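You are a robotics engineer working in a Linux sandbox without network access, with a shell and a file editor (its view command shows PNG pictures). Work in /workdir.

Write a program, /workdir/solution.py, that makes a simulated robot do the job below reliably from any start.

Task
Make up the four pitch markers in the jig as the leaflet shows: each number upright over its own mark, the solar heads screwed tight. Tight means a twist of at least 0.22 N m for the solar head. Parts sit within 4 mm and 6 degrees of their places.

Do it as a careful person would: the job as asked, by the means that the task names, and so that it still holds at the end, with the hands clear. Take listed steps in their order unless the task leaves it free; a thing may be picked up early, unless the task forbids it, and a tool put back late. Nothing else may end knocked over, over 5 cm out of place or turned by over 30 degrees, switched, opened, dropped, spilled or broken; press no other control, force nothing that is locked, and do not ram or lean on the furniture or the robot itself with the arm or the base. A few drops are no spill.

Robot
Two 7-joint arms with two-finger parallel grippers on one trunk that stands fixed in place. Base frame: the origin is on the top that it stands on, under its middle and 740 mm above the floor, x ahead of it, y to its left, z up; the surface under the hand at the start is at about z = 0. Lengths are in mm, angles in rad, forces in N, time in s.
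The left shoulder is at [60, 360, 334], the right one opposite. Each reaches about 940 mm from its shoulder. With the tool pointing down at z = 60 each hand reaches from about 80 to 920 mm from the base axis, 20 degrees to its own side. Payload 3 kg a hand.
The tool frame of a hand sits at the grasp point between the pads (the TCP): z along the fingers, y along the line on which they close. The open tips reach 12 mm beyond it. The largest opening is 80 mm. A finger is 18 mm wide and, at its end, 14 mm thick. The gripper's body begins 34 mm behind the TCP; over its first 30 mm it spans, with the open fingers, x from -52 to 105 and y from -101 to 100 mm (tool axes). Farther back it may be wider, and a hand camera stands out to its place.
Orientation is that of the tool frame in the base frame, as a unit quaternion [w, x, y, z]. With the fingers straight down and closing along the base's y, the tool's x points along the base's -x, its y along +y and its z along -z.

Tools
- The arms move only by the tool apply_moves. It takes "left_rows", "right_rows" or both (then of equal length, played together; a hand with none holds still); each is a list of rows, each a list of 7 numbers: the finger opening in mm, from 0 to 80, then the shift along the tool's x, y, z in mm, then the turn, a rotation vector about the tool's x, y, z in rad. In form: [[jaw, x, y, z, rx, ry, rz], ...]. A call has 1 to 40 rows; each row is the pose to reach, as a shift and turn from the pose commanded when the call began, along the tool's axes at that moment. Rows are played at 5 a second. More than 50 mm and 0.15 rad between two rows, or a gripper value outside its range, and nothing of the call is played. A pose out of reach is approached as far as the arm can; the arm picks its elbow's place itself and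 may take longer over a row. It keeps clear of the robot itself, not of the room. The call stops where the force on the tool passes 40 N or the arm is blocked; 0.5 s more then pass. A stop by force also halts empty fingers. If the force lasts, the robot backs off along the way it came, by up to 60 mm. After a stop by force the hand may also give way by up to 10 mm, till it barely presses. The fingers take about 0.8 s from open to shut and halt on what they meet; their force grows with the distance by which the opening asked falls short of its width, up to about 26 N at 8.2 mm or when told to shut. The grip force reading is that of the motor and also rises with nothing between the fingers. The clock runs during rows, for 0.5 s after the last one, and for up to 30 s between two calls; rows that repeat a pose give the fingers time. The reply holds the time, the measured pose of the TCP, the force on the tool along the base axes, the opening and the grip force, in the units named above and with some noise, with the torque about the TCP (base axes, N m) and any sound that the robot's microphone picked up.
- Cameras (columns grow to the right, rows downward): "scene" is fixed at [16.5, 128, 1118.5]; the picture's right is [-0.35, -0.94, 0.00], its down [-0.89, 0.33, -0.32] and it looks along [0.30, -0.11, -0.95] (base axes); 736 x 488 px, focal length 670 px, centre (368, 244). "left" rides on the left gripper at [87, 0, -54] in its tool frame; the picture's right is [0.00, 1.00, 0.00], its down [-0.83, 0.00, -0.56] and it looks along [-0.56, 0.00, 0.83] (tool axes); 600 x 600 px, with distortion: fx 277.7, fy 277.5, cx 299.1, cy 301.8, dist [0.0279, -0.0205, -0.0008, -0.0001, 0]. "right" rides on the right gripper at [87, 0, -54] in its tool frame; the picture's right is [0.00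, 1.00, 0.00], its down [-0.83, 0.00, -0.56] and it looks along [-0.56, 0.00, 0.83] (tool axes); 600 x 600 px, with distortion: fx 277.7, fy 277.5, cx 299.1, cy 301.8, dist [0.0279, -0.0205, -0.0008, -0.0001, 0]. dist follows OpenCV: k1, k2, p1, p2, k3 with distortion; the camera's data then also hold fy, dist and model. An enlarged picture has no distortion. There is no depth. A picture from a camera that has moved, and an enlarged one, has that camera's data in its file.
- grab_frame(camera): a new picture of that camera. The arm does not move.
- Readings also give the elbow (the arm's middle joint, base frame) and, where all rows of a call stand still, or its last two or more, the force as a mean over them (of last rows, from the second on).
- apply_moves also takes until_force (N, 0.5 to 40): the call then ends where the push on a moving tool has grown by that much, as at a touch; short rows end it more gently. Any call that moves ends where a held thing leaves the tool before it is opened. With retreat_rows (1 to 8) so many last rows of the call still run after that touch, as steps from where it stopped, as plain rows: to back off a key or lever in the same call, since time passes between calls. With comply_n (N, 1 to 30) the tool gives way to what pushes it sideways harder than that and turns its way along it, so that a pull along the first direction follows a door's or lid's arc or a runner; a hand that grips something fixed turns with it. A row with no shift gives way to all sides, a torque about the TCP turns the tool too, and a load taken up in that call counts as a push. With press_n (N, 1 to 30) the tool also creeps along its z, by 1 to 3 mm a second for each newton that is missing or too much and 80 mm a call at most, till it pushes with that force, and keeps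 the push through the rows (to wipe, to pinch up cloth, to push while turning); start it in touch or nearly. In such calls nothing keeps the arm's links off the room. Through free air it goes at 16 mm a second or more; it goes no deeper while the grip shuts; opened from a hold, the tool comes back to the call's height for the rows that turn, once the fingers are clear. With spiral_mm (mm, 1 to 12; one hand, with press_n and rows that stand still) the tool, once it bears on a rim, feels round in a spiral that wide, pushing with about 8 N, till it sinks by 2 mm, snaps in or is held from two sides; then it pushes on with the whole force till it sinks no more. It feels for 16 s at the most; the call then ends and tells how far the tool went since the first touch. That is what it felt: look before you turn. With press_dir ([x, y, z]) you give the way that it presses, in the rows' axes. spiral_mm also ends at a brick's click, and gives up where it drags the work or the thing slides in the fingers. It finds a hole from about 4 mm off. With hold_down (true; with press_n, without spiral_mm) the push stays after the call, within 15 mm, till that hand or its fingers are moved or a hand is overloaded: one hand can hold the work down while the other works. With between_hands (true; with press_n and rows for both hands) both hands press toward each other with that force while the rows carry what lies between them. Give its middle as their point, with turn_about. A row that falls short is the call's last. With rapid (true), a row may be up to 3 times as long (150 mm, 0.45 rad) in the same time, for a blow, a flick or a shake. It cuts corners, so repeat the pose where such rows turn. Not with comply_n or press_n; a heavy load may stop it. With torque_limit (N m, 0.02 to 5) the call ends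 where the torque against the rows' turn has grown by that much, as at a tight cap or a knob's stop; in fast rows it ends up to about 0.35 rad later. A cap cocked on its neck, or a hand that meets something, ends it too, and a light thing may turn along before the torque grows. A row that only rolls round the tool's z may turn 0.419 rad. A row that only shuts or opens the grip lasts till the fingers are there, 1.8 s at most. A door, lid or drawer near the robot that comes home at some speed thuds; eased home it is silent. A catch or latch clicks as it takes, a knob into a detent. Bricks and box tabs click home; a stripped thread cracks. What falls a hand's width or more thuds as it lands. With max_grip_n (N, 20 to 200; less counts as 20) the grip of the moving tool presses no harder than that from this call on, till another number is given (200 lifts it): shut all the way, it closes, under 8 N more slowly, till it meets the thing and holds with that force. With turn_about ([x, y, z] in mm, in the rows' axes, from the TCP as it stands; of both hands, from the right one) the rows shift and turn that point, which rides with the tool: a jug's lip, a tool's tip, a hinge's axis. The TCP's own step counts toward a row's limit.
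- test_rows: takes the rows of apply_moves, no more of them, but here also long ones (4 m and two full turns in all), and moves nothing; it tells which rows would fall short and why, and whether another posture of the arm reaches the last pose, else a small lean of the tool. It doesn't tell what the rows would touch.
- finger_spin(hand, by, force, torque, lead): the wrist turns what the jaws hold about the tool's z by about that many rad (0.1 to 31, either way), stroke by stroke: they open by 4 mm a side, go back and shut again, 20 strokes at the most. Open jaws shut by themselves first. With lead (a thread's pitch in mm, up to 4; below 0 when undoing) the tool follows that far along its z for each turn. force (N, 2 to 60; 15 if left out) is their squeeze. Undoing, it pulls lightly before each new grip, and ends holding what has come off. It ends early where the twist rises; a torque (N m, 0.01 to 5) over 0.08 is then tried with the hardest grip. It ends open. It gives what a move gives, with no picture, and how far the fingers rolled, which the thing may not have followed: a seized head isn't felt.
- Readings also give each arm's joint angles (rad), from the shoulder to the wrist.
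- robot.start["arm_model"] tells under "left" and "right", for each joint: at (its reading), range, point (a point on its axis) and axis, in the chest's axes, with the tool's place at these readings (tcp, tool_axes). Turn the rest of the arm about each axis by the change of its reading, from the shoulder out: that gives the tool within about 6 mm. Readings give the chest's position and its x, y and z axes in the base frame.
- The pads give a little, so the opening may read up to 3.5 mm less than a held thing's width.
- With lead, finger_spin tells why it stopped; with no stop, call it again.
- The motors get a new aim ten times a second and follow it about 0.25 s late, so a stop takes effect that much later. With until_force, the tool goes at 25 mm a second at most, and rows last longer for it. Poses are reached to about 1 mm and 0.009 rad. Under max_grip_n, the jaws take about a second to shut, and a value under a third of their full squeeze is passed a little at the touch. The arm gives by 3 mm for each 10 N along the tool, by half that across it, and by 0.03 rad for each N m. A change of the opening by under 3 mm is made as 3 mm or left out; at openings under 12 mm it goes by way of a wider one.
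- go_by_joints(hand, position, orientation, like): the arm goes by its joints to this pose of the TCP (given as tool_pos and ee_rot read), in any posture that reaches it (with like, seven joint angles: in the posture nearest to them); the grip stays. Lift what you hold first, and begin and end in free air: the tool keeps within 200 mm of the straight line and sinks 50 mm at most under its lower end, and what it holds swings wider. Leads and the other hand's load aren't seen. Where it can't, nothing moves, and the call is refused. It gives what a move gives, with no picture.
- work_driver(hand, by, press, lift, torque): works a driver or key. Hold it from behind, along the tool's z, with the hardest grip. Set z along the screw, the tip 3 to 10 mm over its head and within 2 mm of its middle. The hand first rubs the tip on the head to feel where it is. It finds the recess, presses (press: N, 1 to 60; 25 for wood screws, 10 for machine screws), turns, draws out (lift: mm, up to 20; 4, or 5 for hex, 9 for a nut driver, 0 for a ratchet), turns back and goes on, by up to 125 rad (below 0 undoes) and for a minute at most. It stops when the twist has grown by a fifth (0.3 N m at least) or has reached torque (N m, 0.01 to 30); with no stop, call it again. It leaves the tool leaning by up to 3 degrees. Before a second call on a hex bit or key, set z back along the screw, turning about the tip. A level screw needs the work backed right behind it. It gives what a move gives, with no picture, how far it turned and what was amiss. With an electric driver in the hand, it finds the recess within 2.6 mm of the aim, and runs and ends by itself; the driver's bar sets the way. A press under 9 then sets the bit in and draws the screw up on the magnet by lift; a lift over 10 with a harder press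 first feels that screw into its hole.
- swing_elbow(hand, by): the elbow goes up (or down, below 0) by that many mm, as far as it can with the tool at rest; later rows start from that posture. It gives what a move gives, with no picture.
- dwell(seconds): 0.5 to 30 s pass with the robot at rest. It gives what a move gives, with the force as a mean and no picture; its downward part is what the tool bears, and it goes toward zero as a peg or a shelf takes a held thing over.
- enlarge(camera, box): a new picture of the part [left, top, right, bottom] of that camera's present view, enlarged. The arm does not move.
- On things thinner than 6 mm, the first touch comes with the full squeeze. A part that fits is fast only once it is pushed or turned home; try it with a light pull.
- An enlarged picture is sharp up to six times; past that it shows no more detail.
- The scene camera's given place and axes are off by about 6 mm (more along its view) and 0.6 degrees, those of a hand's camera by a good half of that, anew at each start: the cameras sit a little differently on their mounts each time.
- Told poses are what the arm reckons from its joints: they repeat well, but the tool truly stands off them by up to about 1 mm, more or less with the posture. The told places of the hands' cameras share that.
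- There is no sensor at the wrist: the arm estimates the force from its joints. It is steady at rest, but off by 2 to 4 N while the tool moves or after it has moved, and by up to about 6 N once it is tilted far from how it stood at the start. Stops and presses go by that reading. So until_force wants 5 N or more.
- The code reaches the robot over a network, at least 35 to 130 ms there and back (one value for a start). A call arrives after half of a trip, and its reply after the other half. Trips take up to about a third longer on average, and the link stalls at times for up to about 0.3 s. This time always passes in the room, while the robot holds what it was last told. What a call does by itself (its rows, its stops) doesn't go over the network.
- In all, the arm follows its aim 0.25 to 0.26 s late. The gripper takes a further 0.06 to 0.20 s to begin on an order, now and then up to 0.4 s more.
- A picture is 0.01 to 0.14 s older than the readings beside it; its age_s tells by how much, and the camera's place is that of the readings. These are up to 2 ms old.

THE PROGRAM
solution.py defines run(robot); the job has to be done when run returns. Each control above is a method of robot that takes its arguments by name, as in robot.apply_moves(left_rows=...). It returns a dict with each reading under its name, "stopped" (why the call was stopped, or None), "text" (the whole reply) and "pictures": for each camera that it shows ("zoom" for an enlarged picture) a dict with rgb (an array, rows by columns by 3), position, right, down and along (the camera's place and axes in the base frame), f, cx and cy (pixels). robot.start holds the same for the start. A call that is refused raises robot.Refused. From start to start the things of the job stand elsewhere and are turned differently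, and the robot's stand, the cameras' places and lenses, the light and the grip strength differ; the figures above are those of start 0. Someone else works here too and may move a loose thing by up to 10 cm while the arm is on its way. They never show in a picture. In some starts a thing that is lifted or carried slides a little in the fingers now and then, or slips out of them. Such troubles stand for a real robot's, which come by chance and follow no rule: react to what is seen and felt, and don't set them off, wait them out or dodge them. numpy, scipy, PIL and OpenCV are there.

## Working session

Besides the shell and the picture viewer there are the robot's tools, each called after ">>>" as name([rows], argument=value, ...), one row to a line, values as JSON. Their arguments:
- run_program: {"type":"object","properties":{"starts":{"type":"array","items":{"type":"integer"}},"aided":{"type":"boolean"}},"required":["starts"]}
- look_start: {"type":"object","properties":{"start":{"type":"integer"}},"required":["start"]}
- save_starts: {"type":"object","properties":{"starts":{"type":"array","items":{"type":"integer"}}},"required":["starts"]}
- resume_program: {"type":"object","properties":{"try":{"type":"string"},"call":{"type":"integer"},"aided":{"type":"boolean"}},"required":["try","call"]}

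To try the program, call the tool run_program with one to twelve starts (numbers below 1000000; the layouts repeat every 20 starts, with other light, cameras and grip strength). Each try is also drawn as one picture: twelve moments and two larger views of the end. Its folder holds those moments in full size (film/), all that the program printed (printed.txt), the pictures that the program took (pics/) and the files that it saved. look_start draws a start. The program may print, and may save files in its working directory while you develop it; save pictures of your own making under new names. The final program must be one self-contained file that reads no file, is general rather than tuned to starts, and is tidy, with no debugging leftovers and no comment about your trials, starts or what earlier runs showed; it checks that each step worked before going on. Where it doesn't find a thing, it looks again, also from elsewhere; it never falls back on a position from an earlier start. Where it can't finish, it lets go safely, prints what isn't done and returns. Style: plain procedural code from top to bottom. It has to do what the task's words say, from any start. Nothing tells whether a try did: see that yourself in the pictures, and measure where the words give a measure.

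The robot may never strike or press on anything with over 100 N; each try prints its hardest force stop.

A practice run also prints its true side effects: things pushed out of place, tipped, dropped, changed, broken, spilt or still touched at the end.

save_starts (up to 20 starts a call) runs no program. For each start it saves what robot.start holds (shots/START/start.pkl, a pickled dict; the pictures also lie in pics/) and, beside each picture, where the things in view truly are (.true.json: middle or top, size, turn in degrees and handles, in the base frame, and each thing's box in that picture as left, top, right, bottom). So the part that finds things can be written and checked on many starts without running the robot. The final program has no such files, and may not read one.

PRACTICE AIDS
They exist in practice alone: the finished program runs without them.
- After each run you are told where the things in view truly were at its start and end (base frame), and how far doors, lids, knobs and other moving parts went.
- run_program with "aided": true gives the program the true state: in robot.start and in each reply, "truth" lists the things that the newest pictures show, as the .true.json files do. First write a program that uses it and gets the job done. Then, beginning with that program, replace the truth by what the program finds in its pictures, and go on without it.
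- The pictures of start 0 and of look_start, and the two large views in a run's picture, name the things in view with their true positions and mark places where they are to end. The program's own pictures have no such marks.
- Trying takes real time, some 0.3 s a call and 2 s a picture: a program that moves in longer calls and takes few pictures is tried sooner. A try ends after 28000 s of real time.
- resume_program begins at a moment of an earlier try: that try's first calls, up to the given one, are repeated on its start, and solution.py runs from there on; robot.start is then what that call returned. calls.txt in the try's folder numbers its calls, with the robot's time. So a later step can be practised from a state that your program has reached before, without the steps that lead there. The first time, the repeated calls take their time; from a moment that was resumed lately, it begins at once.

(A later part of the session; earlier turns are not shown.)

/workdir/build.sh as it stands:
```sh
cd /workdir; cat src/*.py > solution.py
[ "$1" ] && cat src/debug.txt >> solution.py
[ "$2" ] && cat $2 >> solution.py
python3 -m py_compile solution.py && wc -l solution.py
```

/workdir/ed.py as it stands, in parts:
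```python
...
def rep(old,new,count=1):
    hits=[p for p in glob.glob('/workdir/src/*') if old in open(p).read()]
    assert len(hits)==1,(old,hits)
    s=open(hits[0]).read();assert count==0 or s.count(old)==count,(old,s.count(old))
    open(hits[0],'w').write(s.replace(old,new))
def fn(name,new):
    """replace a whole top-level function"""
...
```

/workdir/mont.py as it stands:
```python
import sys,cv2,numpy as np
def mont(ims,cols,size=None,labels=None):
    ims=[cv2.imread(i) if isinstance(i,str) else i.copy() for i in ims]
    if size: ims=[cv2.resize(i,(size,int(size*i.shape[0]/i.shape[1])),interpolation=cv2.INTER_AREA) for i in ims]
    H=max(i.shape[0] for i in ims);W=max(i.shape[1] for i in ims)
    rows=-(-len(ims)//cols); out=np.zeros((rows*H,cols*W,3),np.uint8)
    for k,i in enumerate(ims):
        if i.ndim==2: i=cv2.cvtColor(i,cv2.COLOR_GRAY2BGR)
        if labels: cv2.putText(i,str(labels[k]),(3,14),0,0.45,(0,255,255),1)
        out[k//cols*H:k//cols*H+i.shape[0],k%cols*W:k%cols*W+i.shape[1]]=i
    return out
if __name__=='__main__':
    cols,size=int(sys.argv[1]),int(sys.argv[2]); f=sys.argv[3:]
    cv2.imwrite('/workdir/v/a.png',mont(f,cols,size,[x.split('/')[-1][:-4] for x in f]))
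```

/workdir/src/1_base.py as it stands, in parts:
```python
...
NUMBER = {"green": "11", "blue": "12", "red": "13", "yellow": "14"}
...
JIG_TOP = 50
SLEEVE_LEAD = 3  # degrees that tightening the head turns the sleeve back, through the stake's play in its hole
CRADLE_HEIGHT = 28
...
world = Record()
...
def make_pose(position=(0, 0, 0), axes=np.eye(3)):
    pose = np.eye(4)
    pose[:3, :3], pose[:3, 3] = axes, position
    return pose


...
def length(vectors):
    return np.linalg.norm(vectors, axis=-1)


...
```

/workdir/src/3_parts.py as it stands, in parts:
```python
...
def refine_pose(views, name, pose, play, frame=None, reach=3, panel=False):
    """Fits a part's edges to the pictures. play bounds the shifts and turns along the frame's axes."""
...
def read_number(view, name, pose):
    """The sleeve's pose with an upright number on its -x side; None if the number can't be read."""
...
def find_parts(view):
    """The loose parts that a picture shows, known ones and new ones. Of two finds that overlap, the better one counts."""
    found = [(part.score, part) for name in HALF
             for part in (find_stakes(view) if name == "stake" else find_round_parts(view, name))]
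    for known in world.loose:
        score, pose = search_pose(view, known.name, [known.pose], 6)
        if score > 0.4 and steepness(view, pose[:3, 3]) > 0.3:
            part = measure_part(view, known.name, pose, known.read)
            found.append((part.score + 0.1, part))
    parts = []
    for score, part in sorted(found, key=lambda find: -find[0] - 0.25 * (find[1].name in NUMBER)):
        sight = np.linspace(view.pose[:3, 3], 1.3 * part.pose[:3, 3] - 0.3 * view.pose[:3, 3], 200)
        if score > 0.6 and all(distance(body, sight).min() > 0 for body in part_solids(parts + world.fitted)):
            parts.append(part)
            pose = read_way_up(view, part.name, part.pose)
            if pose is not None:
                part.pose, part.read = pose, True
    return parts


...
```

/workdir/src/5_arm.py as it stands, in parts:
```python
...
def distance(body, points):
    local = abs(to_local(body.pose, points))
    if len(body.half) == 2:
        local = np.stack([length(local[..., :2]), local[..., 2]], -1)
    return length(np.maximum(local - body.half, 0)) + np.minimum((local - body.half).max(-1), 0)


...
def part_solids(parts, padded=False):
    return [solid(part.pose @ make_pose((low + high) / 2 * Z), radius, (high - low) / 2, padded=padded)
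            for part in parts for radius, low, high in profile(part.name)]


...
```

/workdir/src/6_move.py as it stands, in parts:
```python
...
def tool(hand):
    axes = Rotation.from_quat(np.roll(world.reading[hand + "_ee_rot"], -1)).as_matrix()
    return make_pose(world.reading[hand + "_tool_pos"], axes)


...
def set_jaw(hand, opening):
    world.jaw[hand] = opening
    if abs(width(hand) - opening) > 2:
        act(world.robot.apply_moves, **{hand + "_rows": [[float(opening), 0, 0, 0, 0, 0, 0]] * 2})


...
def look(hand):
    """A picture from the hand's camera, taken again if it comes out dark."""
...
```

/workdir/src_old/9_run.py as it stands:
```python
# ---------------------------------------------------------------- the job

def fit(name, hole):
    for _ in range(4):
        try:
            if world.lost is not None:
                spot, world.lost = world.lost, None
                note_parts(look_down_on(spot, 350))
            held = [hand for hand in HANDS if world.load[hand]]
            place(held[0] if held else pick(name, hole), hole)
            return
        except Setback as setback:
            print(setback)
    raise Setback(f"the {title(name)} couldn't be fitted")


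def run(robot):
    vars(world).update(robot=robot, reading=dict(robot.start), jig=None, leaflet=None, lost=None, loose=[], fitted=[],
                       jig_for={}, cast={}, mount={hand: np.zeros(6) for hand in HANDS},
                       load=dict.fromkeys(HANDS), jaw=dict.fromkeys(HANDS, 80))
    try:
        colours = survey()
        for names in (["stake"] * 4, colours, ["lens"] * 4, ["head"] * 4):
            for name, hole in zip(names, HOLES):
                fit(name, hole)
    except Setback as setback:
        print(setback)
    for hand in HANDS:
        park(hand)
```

```bash
cd /workdir; cat src/8_handle.py src/9_run.py
```

```text
# ---------------------------------------------------------------- planning grips

def seat_pose(hand, name, hole, yaw=0):
    return world.jig_for[hand] @ make_pose((0, hole, SEAT[name]), spin(Z, yaw))


def free_spot(bodies):
    """An open place on the table that both arms reach well."""
    points = corners(range(240, 600, 20), range(-300, 301, 20), (0,))
    room = np.min([distance(body, points + 20 * Z) for body in bodies[1:]], 0)
    return points[(np.minimum(room, 100) - length(points - (400, 0, 0)) / 10).argmax()]


def destinations(hand, load, hole, bodies):
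    """Groups of poses to bring the load to: its seats, else places on the table from which to grip it anew."""
    yaws = range(SLEEVE_LEAD, 360, 120) if load.name in NUMBER else range(0, 360, 90 if load.name == "stake" else 20)
    yield [seat_pose(hand, load.name, hole, yaw) for yaw in yaws if hole]
    spot = free_spot(bodies)
    for pitch, height in rests(load.name):
        axes = min((spin(Y, pitch) @ spin(Z, roll) for roll in range(360)), key=lambda axes: axes[2] @ load.hold[2, :3])
        yield [make_pose(spot + height * Z, spin(Z, yaw) @ axes) for yaw in range(0, 360, 30)]


def above(load, goal):
    """The tool pose that holds the load clear over its goal, in line with it."""
    over_post = goal[2, 3] > JIG_TOP and load.name != "stake"
    clear = SEAT["stake"] + HALF["stake"] + 12 if over_post else 15
    return raised(goal, JIG_TOP + clear + HALF[load.name]) @ np.linalg.inv(load.hold)


def failures_near(hand, pose):
    return sum(hand == other and max(np.divide(gap(pose, tried), (15, 25))) < 1 for other, tried in world.failed)


def plan_delivery(hand, load, hole, bodies):
    """Where best to bring the load, and where the tool lets go of it; None if there is no way."""
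    for rank, goals in enumerate(destinations(hand, load, hole, bodies)):
        options = []
        for goal in goals:
            drops = range(0, 21, 4) if rank == 0 and load.name != "head" else (0, 2, 4)
            releases = [shifted(goal @ np.linalg.inv(load.hold), drop * Z) for drop in drops]
            for release in islice((pose for pose in releases if pose[2, 2] < 0.1
                                   and hand_room([pose], load.opening, bodies).min() > 1.2), 1):
                way = follow(hand, [above(load, goal), release, release @ make_pose(-50 * Z)])
                if way and (room := clearances(hand, way, load.opening, bodies)).min() > 1:
                    askew = abs(wrapped(heading(release[:3, 1]) - heading(world.jig[:3, 1])))
                    cost = (awkwardness(hand, way, room) + (release - releases[0])[2, 3] / 4 + askew / 400
                            + 5 * failures_near(hand, release) + min(sum(gap(tool(hand), above(load, goal))) / 50, 1))
                    options.append(Record(goal=goal, release=release, rank=rank, cost=cost))
        if options:
            return min(options, key=lambda option: option.cost)
    return None


def grips(part, step):
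    """Ways to take a part from above, so many degrees apart: the tool's pose, the width gripped, and a cost."""
    axis, half = part.pose[:3, 2], HALF[part.name]
    pitch = np.degrees(np.arctan2(length(axis[:2]), axis[2]))
    frame = make_pose(part.pose[:3, 3], spin(Z, heading(axis + 1e-4 * X)) @ spin(Y, pitch))
    for yaw, tilt in product(np.arange(0, 360, step), np.arange(-180, 180, step)):
        off_end = min(abs(tilt), 180 - abs(tilt)) if part.name == "lens" else abs(tilt)
        cost = (off_end / 30) ** 2 + (tilt > 0)
        if part.name == "stake":
            for extra, height in enumerate((22, 46, -2)):
                yield frame @ tool_pose(height * Z, yaw, tilt), 2 * RADIUS["stake"], cost + 2 * extra + 5 * (off_end != 45)
        else:
            height = (half - 4.5) * np.clip(2 - abs(tilt) / 45, -1, 1)
            yield frame @ tool_pose(height * Z, yaw, tilt), 2 * RADIUS[part.name], cost
            if tilt == 90:
                yield frame @ tool_pose(0 * Z, yaw, tilt) @ make_pose(axes=spin(Z, 90)), 2 * half, 15
                yield frame @ tool_pose(0 * Z, yaw, tilt) @ make_pose(axes=spin(Z, -90)), 2 * half, 15


def backed_off(pose, height):
    """The tool pose drawn upward, but not along the line on which the fingers close."""
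    up = Z - pose[2, 1] * pose[:3, 1]
    return shifted(pose, height * up / length(up))


def free_grips(part, step, spare, more=()):
    """The grips that an arm can take up with the fingers so much wider than the part, roughly the best first."""
    bodies = {hand: [*obstacles(hand, part), *part_solids([part], padded=True), *more] for hand in HANDS}
    near = [body for body in bodies["left"] if distance(body, part.pose[:3, 3]) < 170]
    options = []
    for pose, span, cost in grips(part, step):
        if pose[2, 2] > -0.55 or abs(pose[2, 1]) > 0.6:
            continue
        cost += (np.arccos(min(-pose[2, 2], 1)) / 0.52) ** 2 + 10 * abs(pose[2, 1])
        across = length(np.cross(pose[:3, 2], part.pose[:3, 2]))
        for back in np.arange(3 * across, min(12.1, 7 / (across + 1e-6)), 3):
            drawn = pose @ make_pose(-back * Z)
            room = hand_room([drawn], span + spare, near)
            if room.min() > 0.8:
                options.append((cost + back / 3 + crowding(room), cost + back / 3, drawn, span))
                break
    for (_, cost, pose, span), hand in product(sorted(options, key=lambda option: option[0]), HANDS):
        way = follow(hand, [pose, backed_off(pose, 70)])
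        if way and (room := clearances(hand, way, span + spare, bodies[hand])).min() > 0.8:
            cost += awkwardness(hand, way, room) + 5 * failures_near(hand, pose)
            cost += 2 * min(sum(gap(tool(hand), backed_off(pose, 70))) / 30, 1)
            yield Record(hand=hand, pose=pose, span=span, opening=span + spare, cost=cost)


def as_load(part, pose, opening):
    """The part as the tool holds it when it grips in this pose. Either end of a lens may be its top."""
    hold = np.linalg.inv(pose) @ part.pose
    return Record(name=part.name, opening=opening, hold=flipped(hold) if part.name == "lens" and hold[2, 2] > 0 else hold)


def plan_grip(part, hole):
    """The grip that brings a part nearest to its seat; None if there is none."""
    bodies, options = {hand: obstacles(hand, part) for hand in HANDS}, []
    for step, spare, count in ((15, 14, 40), (7.5, 7, 100)):
        for grip in sorted(islice(free_grips(part, step, spare), count), key=lambda grip: grip.cost):
            plan = plan_delivery(grip.hand, as_load(part, grip.pose, grip.opening), hole, bodies[grip.hand])
            if plan and plan.rank == (0 if hole else 1) and not failures_near(grip.hand, grip.pose):
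                return grip
            if plan:
                options.append((grip.cost + 12 * plan.rank + 14 - spare, grip))
    return min(options, key=lambda option: option[0], default=(0, None))[1]


# ---------------------------------------------------------------- picking and placing

def approach(name, hole, spot):
    """Brings a hand over the part of this name nearest to a spot, following it if it moves; gives it and its grip."""
    for count in range(8):
        if not named(name, world.loose):
            seek([name], spot)
        parts = sorted(named(name, world.loose), key=lambda part: length(part.pose[:3, 3] - spot))
        part, grip = next(((part, grip) for part in parts if (grip := plan_grip(part, hole))), (None, None))
        if not grip:
            raise Setback(f"no {title(name)} can be {'reached' if parts else 'found'}")
        over, spot, world.aim = backed_off(grip.pose, 70), part.pose[:3, 3], (grip.hand, grip.pose)
        if count and max(gap(tool(grip.hand), over)) < 8:
            if part.view is world.view:
                return part, grip
            forget(part)
            raise Setback(f"the {title(name)} doesn't show where it was")
        travel(grip.hand, over)
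        set_jaw(grip.hand, 80)
        note_parts(look(grip.hand))
    raise Setback(f"the {title(name)} doesn't keep still")


def forget(part):
    """Takes a part off the list of loose ones; it is looked for anew unless a hand takes it up."""
    world.loose = [other for other in world.loose if other is not part]
    world.last_seen = part.pose[:3, 3]


def pick(name, hole, spot):
    """Takes up a part of this name, unless a hand holds one already; gives the hand."""
    for hand in HANDS:
        if world.load[hand]:
            return hand
    part, grip = approach(name, hole, spot)
    hand = grip.hand
    forget(part)
    world.jaw[hand] = grip.opening
    arrive(hand, backed_off(grip.pose, 32), 15)
    arrive(hand, grip.pose, 5, until_force=10)
    settle(hand, grip.pose)
    set_jaw(hand, 0)
    if abs(width(hand) + 1 - grip.span) > 3.5:
        set_jaw(hand, grip.opening)
        raise Setback(f"the fingers didn't close on the {title(name)}")
    world.load[hand], world.last_seen = as_load(part, tool(hand), grip.opening), None
    arrive(hand, backed_off(grip.pose, 100 if part.pose[2, 3] > JIG_TOP else 50), 15)
    return hand


def check_hold(hand):
    """Measures how the load sits in the fingers now."""
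    load, view = world.load[hand], look(hand)
    pose = read_way_up(view, load.name, tool(hand) @ load.hold)
    if pose is not None and load.name in NUMBER:
        load.hold = np.linalg.inv(tool(hand)) @ pose


def carry(hand, hole):
    """Brings the load over the place where it is to go, as it sits in the fingers then; gives the plan."""
    load = world.load[hand]
    for count in range(5):
        plan = plan_delivery(hand, load, hole, obstacles(hand))
        if not plan:
            break
        over, world.aim = above(load, plan.goal), (hand, plan.release)
        if count and max(gap(tool(hand), over)) < 6:
            settle(hand, over)
            return plan
        travel(hand, over)
        check_hold(hand)
    raise Setback(f"the {title(load.name)} can't be brought to its place")


def press_down(hand, goal, **options):
    """Pushes lightly downward while the tool goes slowly to a pose."""
    start = tool(hand)
    rows = rows_for(hand, between(start, goal, 5) + [goal] * 3)
    act(world.robot.apply_moves, **rows, press_n=7, press_dir=(-start[2, :3]).tolist(), **options)


def twist_in(hand, plan):
    """Twists a stake whose point is in the hole till its square drops in; tells whether it did."""
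    start, bodies = tool(hand), obstacles(hand)
    for turn in (0, 5, 10, 15, 0, -5, -10, -15):
        goal = nudged(start, np.radians([0, 0, 0, 0, 0, turn]), plan.goal)
        goal[2, 3] = tool(hand)[2, 3]
        if hand_room([goal], width(hand), bodies).min() > 1:
            press_down(hand, goal)
        if (tool(hand) - start)[2, 3] < -7:
            return True
    return False


def feel_in(hand, plan):
    """Helps on a load that has touched short of its seat."""
    load = world.load[hand]
    if load.name != "stake" or (tool(hand) - plan.release)[2, 3] > 44:
        press_down(hand, tool(hand), spiral_mm=6)
    if load.name == "stake" and not twist_in(hand, plan):
        load.hold = load.hold @ make_pose(axes=spin(Z, 30))  # its square lies further round than the twist went
    else:
        glide(hand, shifted(tool(hand), min((plan.release - tool(hand))[2, 3], 0) * Z), 4, until_force=15)


def put(hand, hole):
    """Lowers the load into its marker, or else onto the table, and lets go."""
    load, plan = world.load[hand], carry(hand, hole)
    home = plan.release[2, 3] + (7 if load.name == "head" or plan.rank else 3)
    glide(hand, plan.release, 4, until_force=8)
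    if tool(hand)[2, 3] > home and not plan.rank:
        feel_in(hand, plan)
    if tool(hand)[2, 3] > home:
        glide(hand, raised(tool(hand), above(load, plan.goal)[2, 3]), 10)
        raise Setback(f"the {title(load.name)} doesn't go home")
    world.load[hand], world.last_seen = None, plan.goal[:3, 3]
    set_jaw(hand, load.opening)
    if plan.rank:
        world.upset.add(load.name)
        world.loose.append(Record(name=load.name, pose=plan.goal, view=None, read=True, score=1))
    glide(hand, tool(hand) @ make_pose(-50 * Z), 15)
    set_jaw(hand, 80)


def seen_in_seat(name, hole):
    """The pose of the part of this name that is in the marker; None if the pictures show none."""
    middle = seat_pose("left", name, hole)[:3, 3]
    hand = min(HANDS, key=lambda hand: length(tool(hand)[:3, 3] - middle))
    for turn in (None, 0, 60):
        view = look(hand) if turn is None else look_from(
            (hand, aimed_at(middle, 220, turn + yaw, 0)) for yaw in (0, 120, -120) for hand in hands_for(middle))
        if view:
            seat = seat_pose(view.hand, name, hole)
            pose = refine_pose([view], name, seat, (0.5, 0.5, 5, 0, 0, 0))
            if search_pose(view, name, [pose], 0)[0] > 0.36 and gap(pose, seat)[0] < 7:
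                pose = read_way_up(view, name, pose)
                if pose is not None:
                    return pose
    return None


def check_seat(name, hole):
    """Finds out where the part has got to since it left the fingers; tells whether it sits right in its marker."""
    seat = seat_pose("left", name, hole, SLEEVE_LEAD * (name in NUMBER))
    pose = seen_in_seat(name, hole) if length((world.last_seen - seat[:3, 3])[:2]) < 30 else None
    spot, world.last_seen = world.last_seen, None
    if pose is None:
        seek([name], spot)
        return False
    if pose[2, 2] < 0 or name in NUMBER and abs(wrapped(heading(pose[:3, 0]) - heading(seat[:3, 0]), 120)) > 4.5:
        world.loose.append(Record(name=name, pose=pose, view=None, read=True, score=1))
        raise Setback(f"the {title(name)} sits the wrong way round")
    world.fitted.append(Record(name=name, hole=hole, pose=seat))
    return True


def tighten(hole):
    """Screws down the head that rests on the stud in this hole."""
    options = []
    for hand, yaw in product(HANDS, range(0, 360, 30)):
        pose = tool_pose(seat_pose(hand, "head", hole)[:3, 3] + 8.5 * Z, yaw)
        way = follow(hand, [shifted(pose, 50 * Z)] + [pose @ make_pose(axes=spin(Z, turn)) for turn in (0, -30, 30)])
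        if way and (room := clearances(hand, way, 66, obstacles(hand))).min() > 1:
            cost = awkwardness(hand, way, room) + 5 * failures_near(hand, pose) + min(sum(gap(tool(hand), pose)) / 300, 2)
            options.append((cost, hand, pose))
    if not options:
        raise Setback("the head can't be reached from above")
    _, hand, pose = min(options, key=lambda option: option[0])
    world.aim = (hand, pose)
    travel(hand, shifted(pose, 50 * Z))
    world.jaw[hand] = 66
    arrive(hand, pose, 5, until_force=10)
    settle(hand, pose)
    for _ in range(4):
        stopped = act(world.robot.finger_spin, hand=hand, by=31, lead=1.25, torque=0.35)
        if stopped:
            break
    set_jaw(hand, 66)
    glide(hand, shifted(pose, 50 * Z), 15)
    set_jaw(hand, 80)
    look(hand)
    if "torque asked for" not in str(stopped):
        raise Setback(f"the head didn't come tight: {stopped}")


# ---------------------------------------------------------------- the job

def keep_trying(step, *arguments):
    """Repeats a step until it tells that it is done; gives False if it never is."""
    world.failed = []
    for _ in range(14):
        world.aim = None
        try:
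            if step(*arguments):
                return True
        except Setback as setback:
            print(setback)
            world.failed += [world.aim] if world.aim else []
    return False


def cramped_parts():
    """The loose parts that the finished markers would leave no room to grip."""
    markers = [solid(world.jig @ make_pose((0, hole, 50)), RADIUS["head"] + 8, 55) for hole in HOLES]
    return [part for part in world.loose if part.name != "stake" and not any(free_grips(part, 15, 14, markers))]


def move_aside(part):
    """Stands a part in an open place on the table."""
    if world.last_seen is None:
        put(pick(part.name, None, part.pose[:3, 3]), None)
    check_seat(part.name, None)
    return all(gap(part.pose, other.pose)[0] > 20 for other in world.loose)


def fit(name, hole):
    """Brings a part of this name into the marker in this hole, or a step nearer; tells whether it is in."""
    if not any(part.hole == hole for part in named(name, world.fitted)):
        if world.last_seen is None:
            put(pick(name, hole, to_base(world.jig, hole * Y)), hole)
        if not check_seat(name, hole):
            return False
    if name == "head":
        tighten(hole)
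    return True


def stand_clear(hand):
    """Puts down what the hand holds and takes it away from the work."""
    if world.load[hand]:
        put(hand, None)
    park(hand)
    return True


def run(robot):
    vars(world).update(robot=robot, reading=dict(robot.start), jig=None, leaflet=None, last_seen=None, view=None,
                       loose=[], fitted=[], cradle=[], failed=[], upset=set(), jig_for={}, cast={},
                       mount={hand: np.zeros(6) for hand in HANDS}, load=dict.fromkeys(HANDS), jaw=dict.fromkeys(HANDS, 80))
    try:
        colours = survey()
        for part in cramped_parts():
            if plan_grip(part, None):
                keep_trying(move_aside, part)
        steps = list(zip(["stake"] * 4 + list(colours) + ["lens"] * 4 + ["head"] * 4, HOLES * 4))
        while steps and keep_trying(fit, *steps[0]):
            steps.pop(0)
        for name, hole in steps:
            print(f"not done: the {title(name)} of marker {HOLES.index(hole) + 1} from the left")
    except Setback as setback:
        print(f"no marker is done: {setback}")
    for hand in sorted(HANDS, key=lambda hand: tool(hand)[2, 3]):
        keep_trying(stand_clear, hand)
```

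```bash
cd /workdir; cat src/debug.txt; cat ed.py rep.py x0.py
```

```text
# ================= practice harness
import pickle as _pk, sys as _sys, time as _time, traceback as _tb, builtins as _bi
_FILTER=False
_log=open('log.txt','w');_views=[];_T={'t':None}
def _L(*a):
    _log.write(f"[{_T.get('n',0)} {world.reading.get('time_s',0):.0f}s] "+' '.join(str(np.round(x,2).tolist()) if isinstance(x,(np.ndarray,float,np.floating)) else str(x) for x in a)+'\n');_log.flush()
def print(*a):
    _L('PRINT',*a);_T['p']=_T.get('p',0)+1
    if _T['p']>14: raise SystemError('many')
def _nm(t): return t['name'].split()[0] if 'sleeve' in t['name'] else t['name'].split()[-1]
def _near(name,p):
    c=[t for t in _T['t'] or [] if _nm(t)==name]
    return min(c,key=lambda t:length(t['centre']-p)) if c else None
class _Robot:
    def __init__(s,r): s._r=r;s.start=r.start;s.Refused=r.Refused
    def __getattr__(s,k):
        f=getattr(s._r,k)
        def g(**a):
            _T['n']=_T.get('n',0)+1
            who='/'.join(x.name for x in _tb.extract_stack()[:-1] if x.name not in('act','g','run','_run','<module>','fit','w','keep_trying','main','_run_code','_run_module_as_main'))[-60:]
            try: r=f(**a)
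            except s.Refused as e:
                _L('REFUSED',k,who,e);raise
            if r.get('truth'): _T['t']=r['truth']
            h=a.get('hand') or ('left' if 'left_rows' in a else 'right' if 'right_rows' in a else None)
            if h and h+'_tool_pos' in r:
                ex={x:(v[:90] if isinstance(v,str) else v) for x,v in r.items() if not x.startswith(('left_','right_','chest','time','text','truth','pictures')) and v and 'joints allow' not in x}
                ld=world.load[h];t=ld and _near(ld.name,np.array(r[h+'_tool_pos']));held=''
                if t:
                    tp=make_pose(r[h+'_tool_pos'],Rotation.from_quat(np.roll(r[h+'_ee_rot'],-1)).as_matrix())
                    held=f"held {(to_local(tp,t['centre'])-ld.hold[:3,3]).round(1).tolist()} tilt {t['tilt']}/{np.degrees(np.arccos(min(1,(tp@ld.hold)[2,2]))):.0f} yaw {t['yaw']:.0f}"
                _L(' ',k[:5],who,h[0],r[h+'_tool_pos'],'F',r[h+'_wrist_force'],'w',r[h+'_gripper_width'],held,ex or '')
            return r
        return g
def _wrap(name,after):
    f=globals()[name]
    def w(*a,**k):
        t=_time.process_time();r=f(*a,**k);after(r,_time.process_time()-t,*a);return r
    globals()[name]=w
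def _mv(v,dt,picture,hand,tl,opening):
    who=[x.name for x in _tb.extract_stack()]
    pic={k:x for k,x in picture.items() if k!='rgb'};pic['jpg']=cv2.imencode('.jpg',np.asarray(picture['rgb'],np.uint8),[1,95])[1]
    _pk.dump(dict(n=_T['n'],pic=pic,hand=hand,tool=tl,opening=opening,who=who,truth=_T['t'],step=_T.get('step'),world={k:x for k,x in vars(world).items() if k in('jig','leaflet','mount','cast','fitted','load','jig_for','cradle','upset')}),open('views.pkl','ab'))
_wrap('make_view',_mv)
_wrap('calibrate',lambda r,dt,v:_L('CAL',v[0].hand,len(v),r[0][:3],np.degrees(r[0][3:]),r[1][:3,3],heading(r[1][:3,0]),r[2]))
def _fp(r,dt,v):
    out=[]
    for p in r:
        t=_near(p.name,p.pose[:3,3]);e=length(t['centre']-p.pose[:3,3]) if t else -1
        out.append(f"{p.name}{'' if abs(p.pose[2,2])>.7 or p.name=='stake' else '(L)'}:{p.score:.2f}"+(f"/{e:.1f}" if 0<=e<12 else f"@{p.pose[0,3]:.0f},{p.pose[1,3]:.0f}"+('FALSE' if _T['t'] else '')))
    _L('  SEE',*out)
    if _FILTER: r[:]=[p for p,o in zip(r,out) if 'FALSE' not in o]
_wrap('find_parts',_fp)
_wrap('plan_grip',lambda r,dt,p,*a:_L('GRIP',p.name,p.pose[:3,3],p.pose[:3,2],r and (r.hand,round(heading(r.pose[:3,1])-90),round(float(r.pose[2,0]),2),r.opening,round(float(r.cost),1)),dt))
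_fit=fit
def fit(*a):
    _T['step']=a;_L('STEP',*a)
    _pk.dump({k:([Record(**{x:y for x,y in vars(p).items() if x!='view'},view=None) for p in x] if k=='loose' else {a:b for a,b in x.items() if a.startswith(('left','right','chest'))} if k=='reading' else x) for k,x in vars(world).items() if k not in('robot','view')},open(f"state{_T['n']}.pkl",'wb'))
    r=_fit(*a);p=seat_pose('left',*a[:2])[:3,3];t=_near(a[0],p)
    if r: _L('DONE',*a,t and ((t['centre']-p).round(1).tolist(),t['yaw'],t['tilt']),[wrapped(_near(n,p)['yaw']+90,120) for n in NUMBER if _near(n,p) and _near(n,p)['centre'][2]>70])
    return r
_run=run
def run(robot):
    try: _run(_Robot(robot))
    except Exception: _L('CRASH',_tb.format_exc());_bi.print('CRASH')
    _L('END',_time.process_time())
import glob
def rep(old,new,count=1):
    hits=[p for p in glob.glob('/workdir/src/*') if old in open(p).read()]
    assert len(hits)==1,(old,hits)
    s=open(hits[0]).read();assert count==0 or s.count(old)==count,(old,s.count(old))
    open(hits[0],'w').write(s.replace(old,new))
def fn(name,new):
    """replace a whole top-level function"""
    import re
    for p in glob.glob('/workdir/src/*.py'):
        s=open(p).read();m=re.search(r'^def '+name+r'\(.*?(?=^\S|\Z)',s,re.S|re.M)
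        if m:
            open(p,'w').write(s[:m.start()]+(new.strip('\n')+('\n\n\n' if not(p.endswith('9_run.py') and m.end()==len(s)) else '\n') if new.strip() else '')+s[m.end():]);return
    assert 0,name
import sys,glob,re,json
ds=sorted(glob.glob('runs/*'));n=sys.argv[1] if len(sys.argv)>1 else ds[-1][5:8]
for d in ds:
    if d[5:8]!=n: continue
    print('==',d);last=None;prev=[0,0,0];done=0
    for l in open(d+'/log.txt'):
        done+='DONE' in l
        m=re.search(r'held (\[.*?\])',l);show=re.search('PRINT|CRASH|REFUSED|END|^\\w+Error|NOTE',l)
        if 'GRIP' in l: prev=[0,0,0]
        if m:
            v=json.loads(m[1]);show=show or max(abs(a-b) for a,b in zip(v,prev))>2.2;prev=v
        if 'stopped' in l and not re.search('as much as was asked|torque asked',l): show=True
        if show and l.split(']',1)[-1]!=last: print(done,re.sub(r' F \[.*?\]','',l.strip())[:260]);last=l.split(']',1)[-1]
def begin(robot,d,n,k):
    vars(world).update(_pk.load(open(f'/workdir/runs/{d}/state{n}.pkl','rb')))
    robot=_Robot(robot);world.robot=robot;world.reading.update(robot.start);world.view=None
    robot.start=_pk.load(open(f'/workdir/shots/{k}/start.pkl','rb'));return robot
P=_bi.print
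```

```bash
cd /workdir; export OMP_NUM_THREADS=1; cat t14.py; cat t18.py; cat off.py; python3 - <<'E'
from ed import *
fn('check_hold','''
def check_hold(hand):
    """Measures how the load sits in the fingers now."""
    load, view = world.load[hand], look(hand)
    if load.name in NUMBER:
        held = tool(hand) @ load.hold
        pose = read_number(view, load.name, refine_pose([view], load.name, held, (3, 3, 3, 0, 0, 0), tool(hand)))
        if pose is not None:
            load.hold = np.linalg.inv(tool(hand)) @ make_pose(held[:3, 3], pose[:3, :3])
''')
rep('''        if score > 0.6 and all(distance(body, sight).min() > 0 for body in part_solids(parts + world.fitted)):
''','''        others = parts + [other for other in world.fitted if length((other.pose - part.pose)[:2, 3]) > 10]
        if score > 0.6 and all(distance(body, sight).min() > 0 for body in part_solids(others)):
''')
rep('''    set_jaw(hand, 80)
    look(hand)
    if "torque''','''    set_jaw(hand, 80)
    if "torque''')
rep("SLEEVE_LEAD = 3","SLEEVE_LEAD = 2")
E
./build.sh debug
```

```text
from off import *
def slid(view,name,hold,grip):
    poses=[grip@make_pose((x,0,z),spin(Y,a))@hold for a in range(-24,25,6) for z in (0,) for x in (0,)]
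    poses=[shifted(p,dz*Z) for p in poses for dz in range(-15,10,3)]
    s,p=search_pose(view,name,poses,10)
    h=np.linalg.inv(grip)@p;h[1,3]=0
    p=refine_pose([view],name,grip@h,(5,.3,5,.005,.15,.005),grip)
    return search_pose(view,name,[p],0)[0],p
g=np.random.default_rng(0);pos={};neg={}
for d in ['012_start0','012_start2','012_start3','017_start4','017_start7']:
    for r in records('runs/'+d):
        if 'check_hold' in r['who']:
            v=load_view(r);ld=world.load[r['hand']];T=r['tool'];n=ld.name
            t=min((t for t in r['truth'] if nm(t)==n),key=lambda t:length(t['centre']-T[:3,3]))
            e=lambda p:(np.round(to_local(T,p[:3,3])-to_local(T,t['centre']),1)[[0,2]].tolist(),round(np.degrees(np.arccos(p[2,2])),1))
            p0=T@ld.hold;p1=refine_pose([v],n,p0,(3,.5,3,.005,.1,.005),T);t0=time.time()
            s2,p2=slid(v,n,make_pose((g.uniform(-5,5),0,g.uniform(-8,2)),spin(Y,g.uniform(-15,15)))@ld.hold,T)
            if g.random()<.6 or max(map(abs,e(p2)[0]))>2: print(d[-6:],n,t['tilt'],*e(p0),'|',round(search_pose(v,n,[p1],0)[0],2),*e(p1),'|',round(s2,2),*e(p2),round(time.time()-t0,1),np.round(read_number(v,n,p1)[1:],2) if n in NUMBER else '')
        elif 'place' in r['who']:
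            v=load_view(r);n,h=r['step']
            for n,out in ((n,pos),({'stake':[*NUMBER][HOLES.index(h)],'lens':'head'}.get(n,'lens'),neg)):
                s=seat_pose(r['hand'],n,h);p=refine_pose([v],n,s,(.5,.5,5,0,0,0))
                out.setdefault('sleeve' if n in NUMBER else n,[]).append(f"{search_pose(v,n,[p],0)[0]:.2f}/{(p-s)[2,3]:.1f}")
for o in pos,neg:
    for k in o: print(k,*o[k])
from off import *
for d in ['019_start7','023_start27','024_start27','024_start20']:
    for r in records('runs/'+d):
        if r['step'] and r['step'][0] in NUMBER and ('check_hold' in r['who'] or 'seen_in_seat' in r['who']):
            v=load_view(r);n=r['step'][0];t=[t for t in r['truth'] if nm(t)==n][0];T=r['tool']
            if 'check_hold' in r['who']: p=T@world.load[r['hand']].hold;ps=[p,refine_pose([v],n,p,(3,3,3,0,0,0),T)];print('\n',d,n,round(T[2,0],1),'hover',round(wrapped(heading(-p[:3,0])-t['yaw']+90,120)),end=' ')
            else: p=seat_pose(r['hand'],*r['step']);ps=[refine_pose([v],n,p,(.5,.5,5,0,0,0)),refine_pose([v],n,p,(3,3,3,0,0,0))]
            print([None if (q:=read_number(v,n,p)) is None else round(wrapped(heading(-q[:3,0])-t['yaw']+90,120)) for p in ps],wrapped(t['yaw']+90,120),end=' | ')
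import glob,pickle,time,sys,re,json
exec(''.join(open(f).read() for f in sorted(glob.glob('/workdir/src/*.py'))))
from mont import mont
S0=pickle.load(open('/workdir/shots/0/start.pkl','rb'))
vars(world).update(robot=Record(start=S0),reading=dict(S0),jig=None,leaflet=None,loose=[],fitted=[],cradle=[],upset=set(),failed=[],load=dict.fromkeys(HANDS))
def nm(t): return t['name'].split()[0] if 'sleeve' in t['name'] else t['name'].split()[-1]
def records(d):
    with open(d+'/views.pkl','rb') as f:
        while True:
            try: r=pickle.load(f)
            except EOFError: return
            r['dir']=d;yield r
def load_view(r,keep=()):
    vars(world).update({k:v for k,v in r['world'].items() if k not in keep});p=dict(r['pic']);p['rgb']=cv2.imdecode(p['jpg'],1)
    return make_view(p,r['hand'],r['tool'],r['opening'])
def crop(v,p,name,pose,txt,S=150,mm=None):
    im=(255*(v.rgb[...,::-1]/255)**0.6).astype(np.uint8);u=project(v,p);r=pixels_per_mm(v,p)*(mm or (90 if name=='stake' else 50));k=S/2/r
    im=cv2.warpAffine(im,np.array([[k,0,S/2-k*u[0]],[0,k,S/2-k*u[1]]]),(S,S))
    if pose is not None:
        _,px,_,w=outline(v,name,pose)
        for q in px[w>0]: cv2.circle(im,tuple(((q-u)*k+S/2).round().astype(int)),0,(0,255,0))
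    for i,t in enumerate(txt.split('\n')): cv2.putText(im,t,(1,10+11*i),0,0.36,(0,255,255))
    return im
1477 solution.py
```

>>> run_program(starts=[21,22,23,24,25,26], aided=true)

```text
start 21: the program ran to its end; ended at 1145 s after 442 calls; force stops 0; side effects: none; picture: runs/025_start21/film.png
truly, at the start (base frame, mm): marker stake middle [441.0, 353.0, 28.0], turned -70.0 degrees; green number sleeve middle [448.0, 64.0, 25.0], turned 34.0 degrees; marker lens middle [528.0, -182.0, 14.0], turned -25.0 degrees; marker stake middle [458.0, 306.0, 28.0], turned -70.0 degrees; blue number sleeve middle [291.0, 55.0, 25.0], turned 152.0 degrees; marker lens middle [428.0, -446.0, 14.0], turned 132.0 degrees; marker stake middle [475.0, 259.0, 28.0], turned -70.0 degrees; red number sleeve middle [434.0, -275.0, 25.0], turned -93.0 degrees; marker lens middle [542.0, -68.0, 14.0], turned -95.0 degrees; marker stake middle [492.0, 212.0, 28.0], turned -70.0 degrees; yellow number sleeve middle [277.0, 234.0, 25.0], turned 124.0 degrees; marker lens middle [363.0, -350.0, 14.0], turned -55.0 degrees; solar head middle [267.0, -260.0, 9.0], turned 39.0 degrees; solar head middle [443.0, -71.0, 9.0], turned -57.0 degrees; solar head middle [514.0, -254.0, 9.0], turned -88.0 degrees; solar head middle [554.0, -343.0, 9.0], turned -45.0 degrees
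truly, at the end (base frame, mm): marker stake middle [374.0, -155.0, 73.0], turned -4.0 degrees; green number sleeve middle [373.0, 115.0, 80.0], turned -91.0 degrees; marker lens middle [375.0, 25.0, 119.0], turned -10.0 degrees; blue number sleeve middle [374.0, 26.0, 80.0], turned -93.0 degrees; marker lens middle [374.0, -155.0, 119.0], turned 109.0 degrees; red number sleeve middle [374.0, -65.0, 80.0], turned -88.0 degrees; marker lens middle [373.0, 115.0, 119.0], turned -100.0 degrees; yellow number sleeve middle [374.0, -154.0, 80.0], turned 145.0 degrees; marker lens middle [374.0, -65.0, 119.0], turned -16.0 degrees; solar head middle [374.0, 25.0, 142.0], turned 77.0 degrees; solar head middle [374.0, 115.0, 142.0], turned 68.0 degrees; solar head middle [374.0, -65.0, 142.0], turned -126.0 degrees; solar head middle [374.0, -155.0, 142.0], turned -44.0 degrees

start 22: the program ran to its end; ended at 1133 s after 434 calls; force stops 0; side effects: none; picture: runs/025_start22/film.png
truly, at the start (base frame, mm): marker stake middle [401.0, 500.0, 28.0], turned -90.0 degrees; green number sleeve middle [182.0, 238.0, 25.0], turned 128.0 degrees; marker lens middle [485.0, -160.0, 14.0], turned -26.0 degrees; marker stake middle [401.0, 450.0, 28.0], turned -90.0 degrees; blue number sleeve middle [267.0, 21.0, 25.0], turned -172.0 degrees; marker lens middle [655.0, -240.0, 14.0], turned -44.0 degrees; marker stake middle [401.0, 400.0, 28.0], turned -90.0 degrees; red number sleeve middle [164.0, 18.0, 25.0], turned -90.0 degrees; marker lens middle [550.0, -71.0, 14.0], turned 86.0 degrees; marker stake middle [401.0, 350.0, 28.0], turned -90.0 degrees; yellow number sleeve middle [268.0, -199.0, 25.0], turned -62.0 degrees; marker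 lens middle [424.0, 108.0, 14.0], turned -21.0 degrees; solar head middle [231.0, -371.0, 9.0], turned -83.0 degrees; solar head middle [530.0, 67.0, 9.0], turned 69.0 degrees; solar head middle [394.0, -161.0, 9.0], turned -128.0 degrees; solar head middle [495.0, -331.0, 9.0], turned -136.0 degrees
truly, at the end (base frame, mm): marker stake middle [374.0, -55.0, 73.0], turned -4.0 degrees; green number sleeve middle [374.0, 216.0, 80.0], turned 31.0 degrees; marker lens middle [374.0, 34.0, 119.0], turned 116.0 degrees; blue number sleeve middle [374.0, 125.0, 80.0], turned -90.0 degrees; marker lens middle [374.0, -55.0, 119.0], turned -68.0 degrees; red number sleeve middle [374.0, 35.0, 80.0], turned 151.0 degrees; marker lens middle [374.0, 125.0, 119.0], turned 61.0 degrees; yellow number sleeve middle [374.0, -55.0, 80.0], turned 28.0 degrees; marker lens middle [374.0, 216.0, 119.0], turned 37.0 degrees; solar head middle [374.0, -55.0, 142.0], turned -84.0 degrees; solar head middle [374.0, 215.0, 142.0], turned 93.0 degrees; solar head middle [374.0, 125.0, 142.0], turned -132.0 degrees; solar head middle [374.0, 35.0, 142.0], turned -130.0 degrees

start 23: the program ran to its end; ended at 1157 s after 442 calls; force stops 0; side effects: none; picture: runs/025_start23/film.png
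truly, at the start (base frame, mm): marker stake middle [386.0, 619.0, 28.0], turned -80.0 degrees; green number sleeve middle [469.0, 153.0, 25.0], turned -78.0 degrees; marker lens middle [271.0, -21.0, 14.0], turned 132.0 degrees; marker stake middle [395.0, 570.0, 28.0], turned -80.0 degrees; blue number sleeve middle [502.0, 225.0, 25.0], turned -81.0 degrees; marker lens middle [272.0, 135.0, 14.0], turned 36.0 degrees; marker stake middle [403.0, 521.0, 28.0], turned -80.0 degrees; red number sleeve middle [497.0, -60.0, 25.0], turned -160.0 degrees; marker lens middle [187.0, 13.0, 14.0], turned 81.0 degrees; marker stake middle [412.0, 471.0, 28.0], turned -80.0 degrees; yellow number sleeve middle [153.0, 548.0, 25.0], turned 121.0 degrees; marker lens middle [303.0, -91.0, 14.0], turned 177.0 degrees; solar head middle [187.0, -252.0, 9.0], turned 69.0 degrees; solar head middle [465.0, 58.0, 9.0], turned -158.0 degrees; solar head middle [349.0, -238.0, 9.0], turned -135.0 degrees; solar head middle [575.0, -283.0, 9.0], turned -118.0 degrees
truly, at the end (base frame, mm): marker stake middle [374.0, 45.0, 73.0], turned -4.0 degrees; green number sleeve middle [374.0, 315.0, 80.0], turned -91.0 degrees; marker lens middle [374.0, 225.0, 119.0], turned -150.0 degrees; blue number sleeve middle [374.0, 224.0, 80.0], turned -93.0 degrees; red number sleeve middle [374.0, 135.0, 80.0], turned 153.0 degrees; marker lens middle [373.0, 135.0, 119.0], turned -36.0 degrees; yellow number sleeve middle [374.0, 45.0, 80.0], turned 27.0 degrees; marker lens middle [374.0, 45.0, 119.0], turned -148.0 degrees; solar head middle [374.0, 135.0, 142.0], turned 73.0 degrees; solar head middle [374.0, 315.0, 142.0], turned 45.0 degrees; solar head middle [374.0, 225.0,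 142.0], turned -93.0 degrees; solar head middle [374.0, 45.0, 142.0], turned -115.0 degrees

start 24: the program ran to its end; ended at 1081 s after 420 calls; force stops 0; side effects: none; picture: runs/025_start24/film.png
truly, at the start (base frame, mm): marker stake middle [433.0, 424.0, 28.0], turned -67.0 degrees; green number sleeve middle [427.0, -261.0, 25.0], turned 34.0 degrees; marker lens middle [517.0, -223.0, 14.0], turned -161.0 degrees; marker stake middle [452.0, 378.0, 28.0], turned -67.0 degrees; blue number sleeve middle [442.0, 24.0, 25.0], turned -99.0 degrees; marker lens middle [276.0, -90.0, 14.0], turned 111.0 degrees; marker stake middle [471.0, 331.0, 28.0], turned -67.0 degrees; red number sleeve middle [265.0, 34.0, 25.0], turned 146.0 degrees; marker lens middle [482.0, -48.0, 14.0], turned 77.0 degrees; marker stake middle [490.0, 285.0, 28.0], turned -67.0 degrees; yellow number sleeve middle [506.0, 157.0, 25.0], turned 4.0 degrees; marker lens middle [567.0, -295.0, 14.0], turned -107.0 degrees; solar head middle [234.0, -204.0, 9.0], turned 172.0 degrees; solar head middle [166.0, -115.0, 9.0], turned 91.0 degrees; solar head middle [316.0, -289.0, 9.0], turned 41.0 degrees; solar head middle [470.0, -413.0, 9.0], turned 104.0 degrees
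truly, at the end (base frame, mm): marker stake middle [374.0, -155.0, 73.0], turned -1.0 degrees; green number sleeve middle [375.0, 115.0, 80.0], turned 35.0 degrees; marker lens middle [374.0, -65.0, 119.0], turned 177.0 degrees; blue number sleeve middle [374.0, 25.0, 80.0], turned 147.0 degrees; marker lens middle [374.0, 25.0, 119.0], turned 86.0 degrees; red number sleeve middle [374.0, -64.0, 80.0], turned 148.0 degrees; marker lens middle [375.0, 115.0, 119.0], turned 123.0 degrees; marker stake middle [374.0, 115.0, 73.0], turned -180.0 degrees; yellow number sleeve middle [375.0, -155.0, 80.0], turned 29.0 degrees; marker lens middle [374.0, -155.0, 119.0], turned -151.0 degrees; solar head middle [374.0, 25.0, 142.0], turned -120.0 degrees; solar head middle [374.0, 115.0, 142.0], turned 151.0 degrees; solar head middle [374.0, -65.0, 142.0], turned 65.0 degrees; solar head middle [374.0, -155.0, 142.0], turned 123.0 degrees

start 25: the program ran to its end; ended at 458 s after 222 calls; force stops 0; side effects: none; picture: runs/025_start25/film.png
truly, at the start (base frame, mm): marker stake middle [444.0, 426.0, 28.0], turned -85.0 degrees; green number sleeve middle [515.0, -249.0, 25.0], turned -180.0 degrees; marker lens middle [133.0, -118.0, 14.0], turned 96.0 degrees; marker stake middle [448.0, 376.0, 28.0], turned -85.0 degrees; blue number sleeve middle [192.0, 138.0, 25.0], turned -66.0 degrees; marker lens middle [452.0, -247.0, 14.0], turned 109.0 degrees; marker stake middle [453.0, 326.0, 28.0], turned -85.0 degrees; red number sleeve middle [475.0, -10.0, 25.0], turned 95.0 degrees; marker lens middle [368.0, -298.0, 14.0], turned -11.0 degrees; marker stake middle [458.0, 277.0, 28.0], turned -85.0 degrees; yellow number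 sleeve middle [125.0, -187.0, 25.0], turned 67.0 degrees; marker lens middle [305.0, -156.0, 14.0], turned -98.0 degrees; solar head middle [256.0, -305.0, 9.0], turned -140.0 degrees; solar head middle [531.0, -125.0, 9.0], turned -145.0 degrees; solar head middle [225.0, -420.0, 9.0], turned 122.0 degrees; solar head middle [515.0, -366.0, 9.0], turned -30.0 degrees
truly, at the end (base frame, mm): marker stake middle [374.0, -155.0, 73.0], turned 0.0 degrees; green number sleeve middle [374.0, 116.0, 80.0], turned 151.0 degrees; marker lens middle [133.0, -118.0, 14.0], turned 96.0 degrees; marker stake middle [374.0, -64.0, 73.0], turned 90.0 degrees; blue number sleeve middle [374.0, 25.0, 80.0], turned -86.0 degrees; marker lens middle [452.0, -247.0, 14.0], turned 109.0 degrees; marker stake middle [374.0, 25.0, 73.0], turned 0.0 degrees; red number sleeve middle [374.0, -64.0, 80.0], turned 151.0 degrees; marker lens middle [368.0, -298.0, 14.0], turned -11.0 degrees; marker stake middle [374.0, 115.0, 73.0], turned 90.0 degrees; yellow number sleeve middle [125.0, -187.0, 25.0], turned 67.0 degrees; marker lens middle [240.0, 0.0, 14.0], turned 52.0 degrees; solar head middle [256.0, -305.0, 9.0], turned -140.0 degrees; solar head middle [531.0, -125.0, 9.0], turned -145.0 degrees; solar head middle [225.0, -420.0, 9.0], turned 122.0 degrees; solar head middle [515.0, -366.0, 9.0], turned -30.0 degrees
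CRASH

start 26: the program ran to its end; ended at 1236 s after 477 calls; force stops 0; side effects: none; picture: runs/025_start26/film.png
truly, at the start (base frame, mm): marker stake middle [267.0, 365.0, 28.0], turned -55.0 degrees; green number sleeve middle [318.0, -98.0, 25.0], turned -88.0 degrees; marker lens middle [188.0, -42.0, 14.0], turned 61.0 degrees; marker stake middle [296.0, 324.0, 28.0], turned -55.0 degrees; blue number sleeve middle [268.0, 0.0, 25.0], turned -127.0 degrees; marker lens middle [299.0, -189.0, 14.0], turned -34.0 degrees; marker stake middle [325.0, 283.0, 28.0], turned -55.0 degrees; red number sleeve middle [311.0, -432.0, 25.0], turned 38.0 degrees; marker lens middle [563.0, -295.0, 14.0], turned 127.0 degrees; marker stake middle [354.0, 242.0, 28.0], turned -55.0 degrees; yellow number sleeve middle [500.0, 48.0, 25.0], turned -76.0 degrees; marker lens middle [293.0, -298.0, 14.0], turned -110.0 degrees; solar head middle [216.0, -196.0, 9.0], turned -152.0 degrees; solar head middle [496.0, -186.0, 9.0], turned 9.0 degrees; solar head middle [457.0, -342.0, 9.0], turned 101.0 degrees; solar head middle [608.0, -430.0, 9.0], turned 110.0 degrees
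truly, at the end (base frame, mm): marker stake middle [374.0, -155.0, 73.0], turned -4.0 degrees; green number sleeve middle [374.0, 115.0, 80.0], turned 29.0 degrees; marker lens middle [374.0, 115.0, 119.0], turned 176.0 degrees; marker stake middle [374.0, -65.0, 73.0], turned 88.0 degrees; blue number sleeve middle [374.0, 25.0, 80.0], turned 149.0 degrees; marker lens middle [375.0, 25.0, 119.0], turned 123.0 degrees; red number sleeve middle [374.0, -65.0, 80.0], turned -88.0 degrees; marker lens middle [374.0, -155.0, 119.0], turned 65.0 degrees; yellow number sleeve middle [374.0, -155.0, 80.0], turned 150.0 degrees; marker lens middle [374.0, -64.0, 119.0], turned -71.0 degrees; solar head middle [374.0, 25.0, 142.0], turned -123.0 degrees; solar head middle [374.0, 115.0, 142.0], turned 138.0 degrees; solar head middle [374.0, -65.0, 142.0], turned 106.0 degrees; solar head middle [374.0, -155.0, 142.0], turned 134.0 degrees
```

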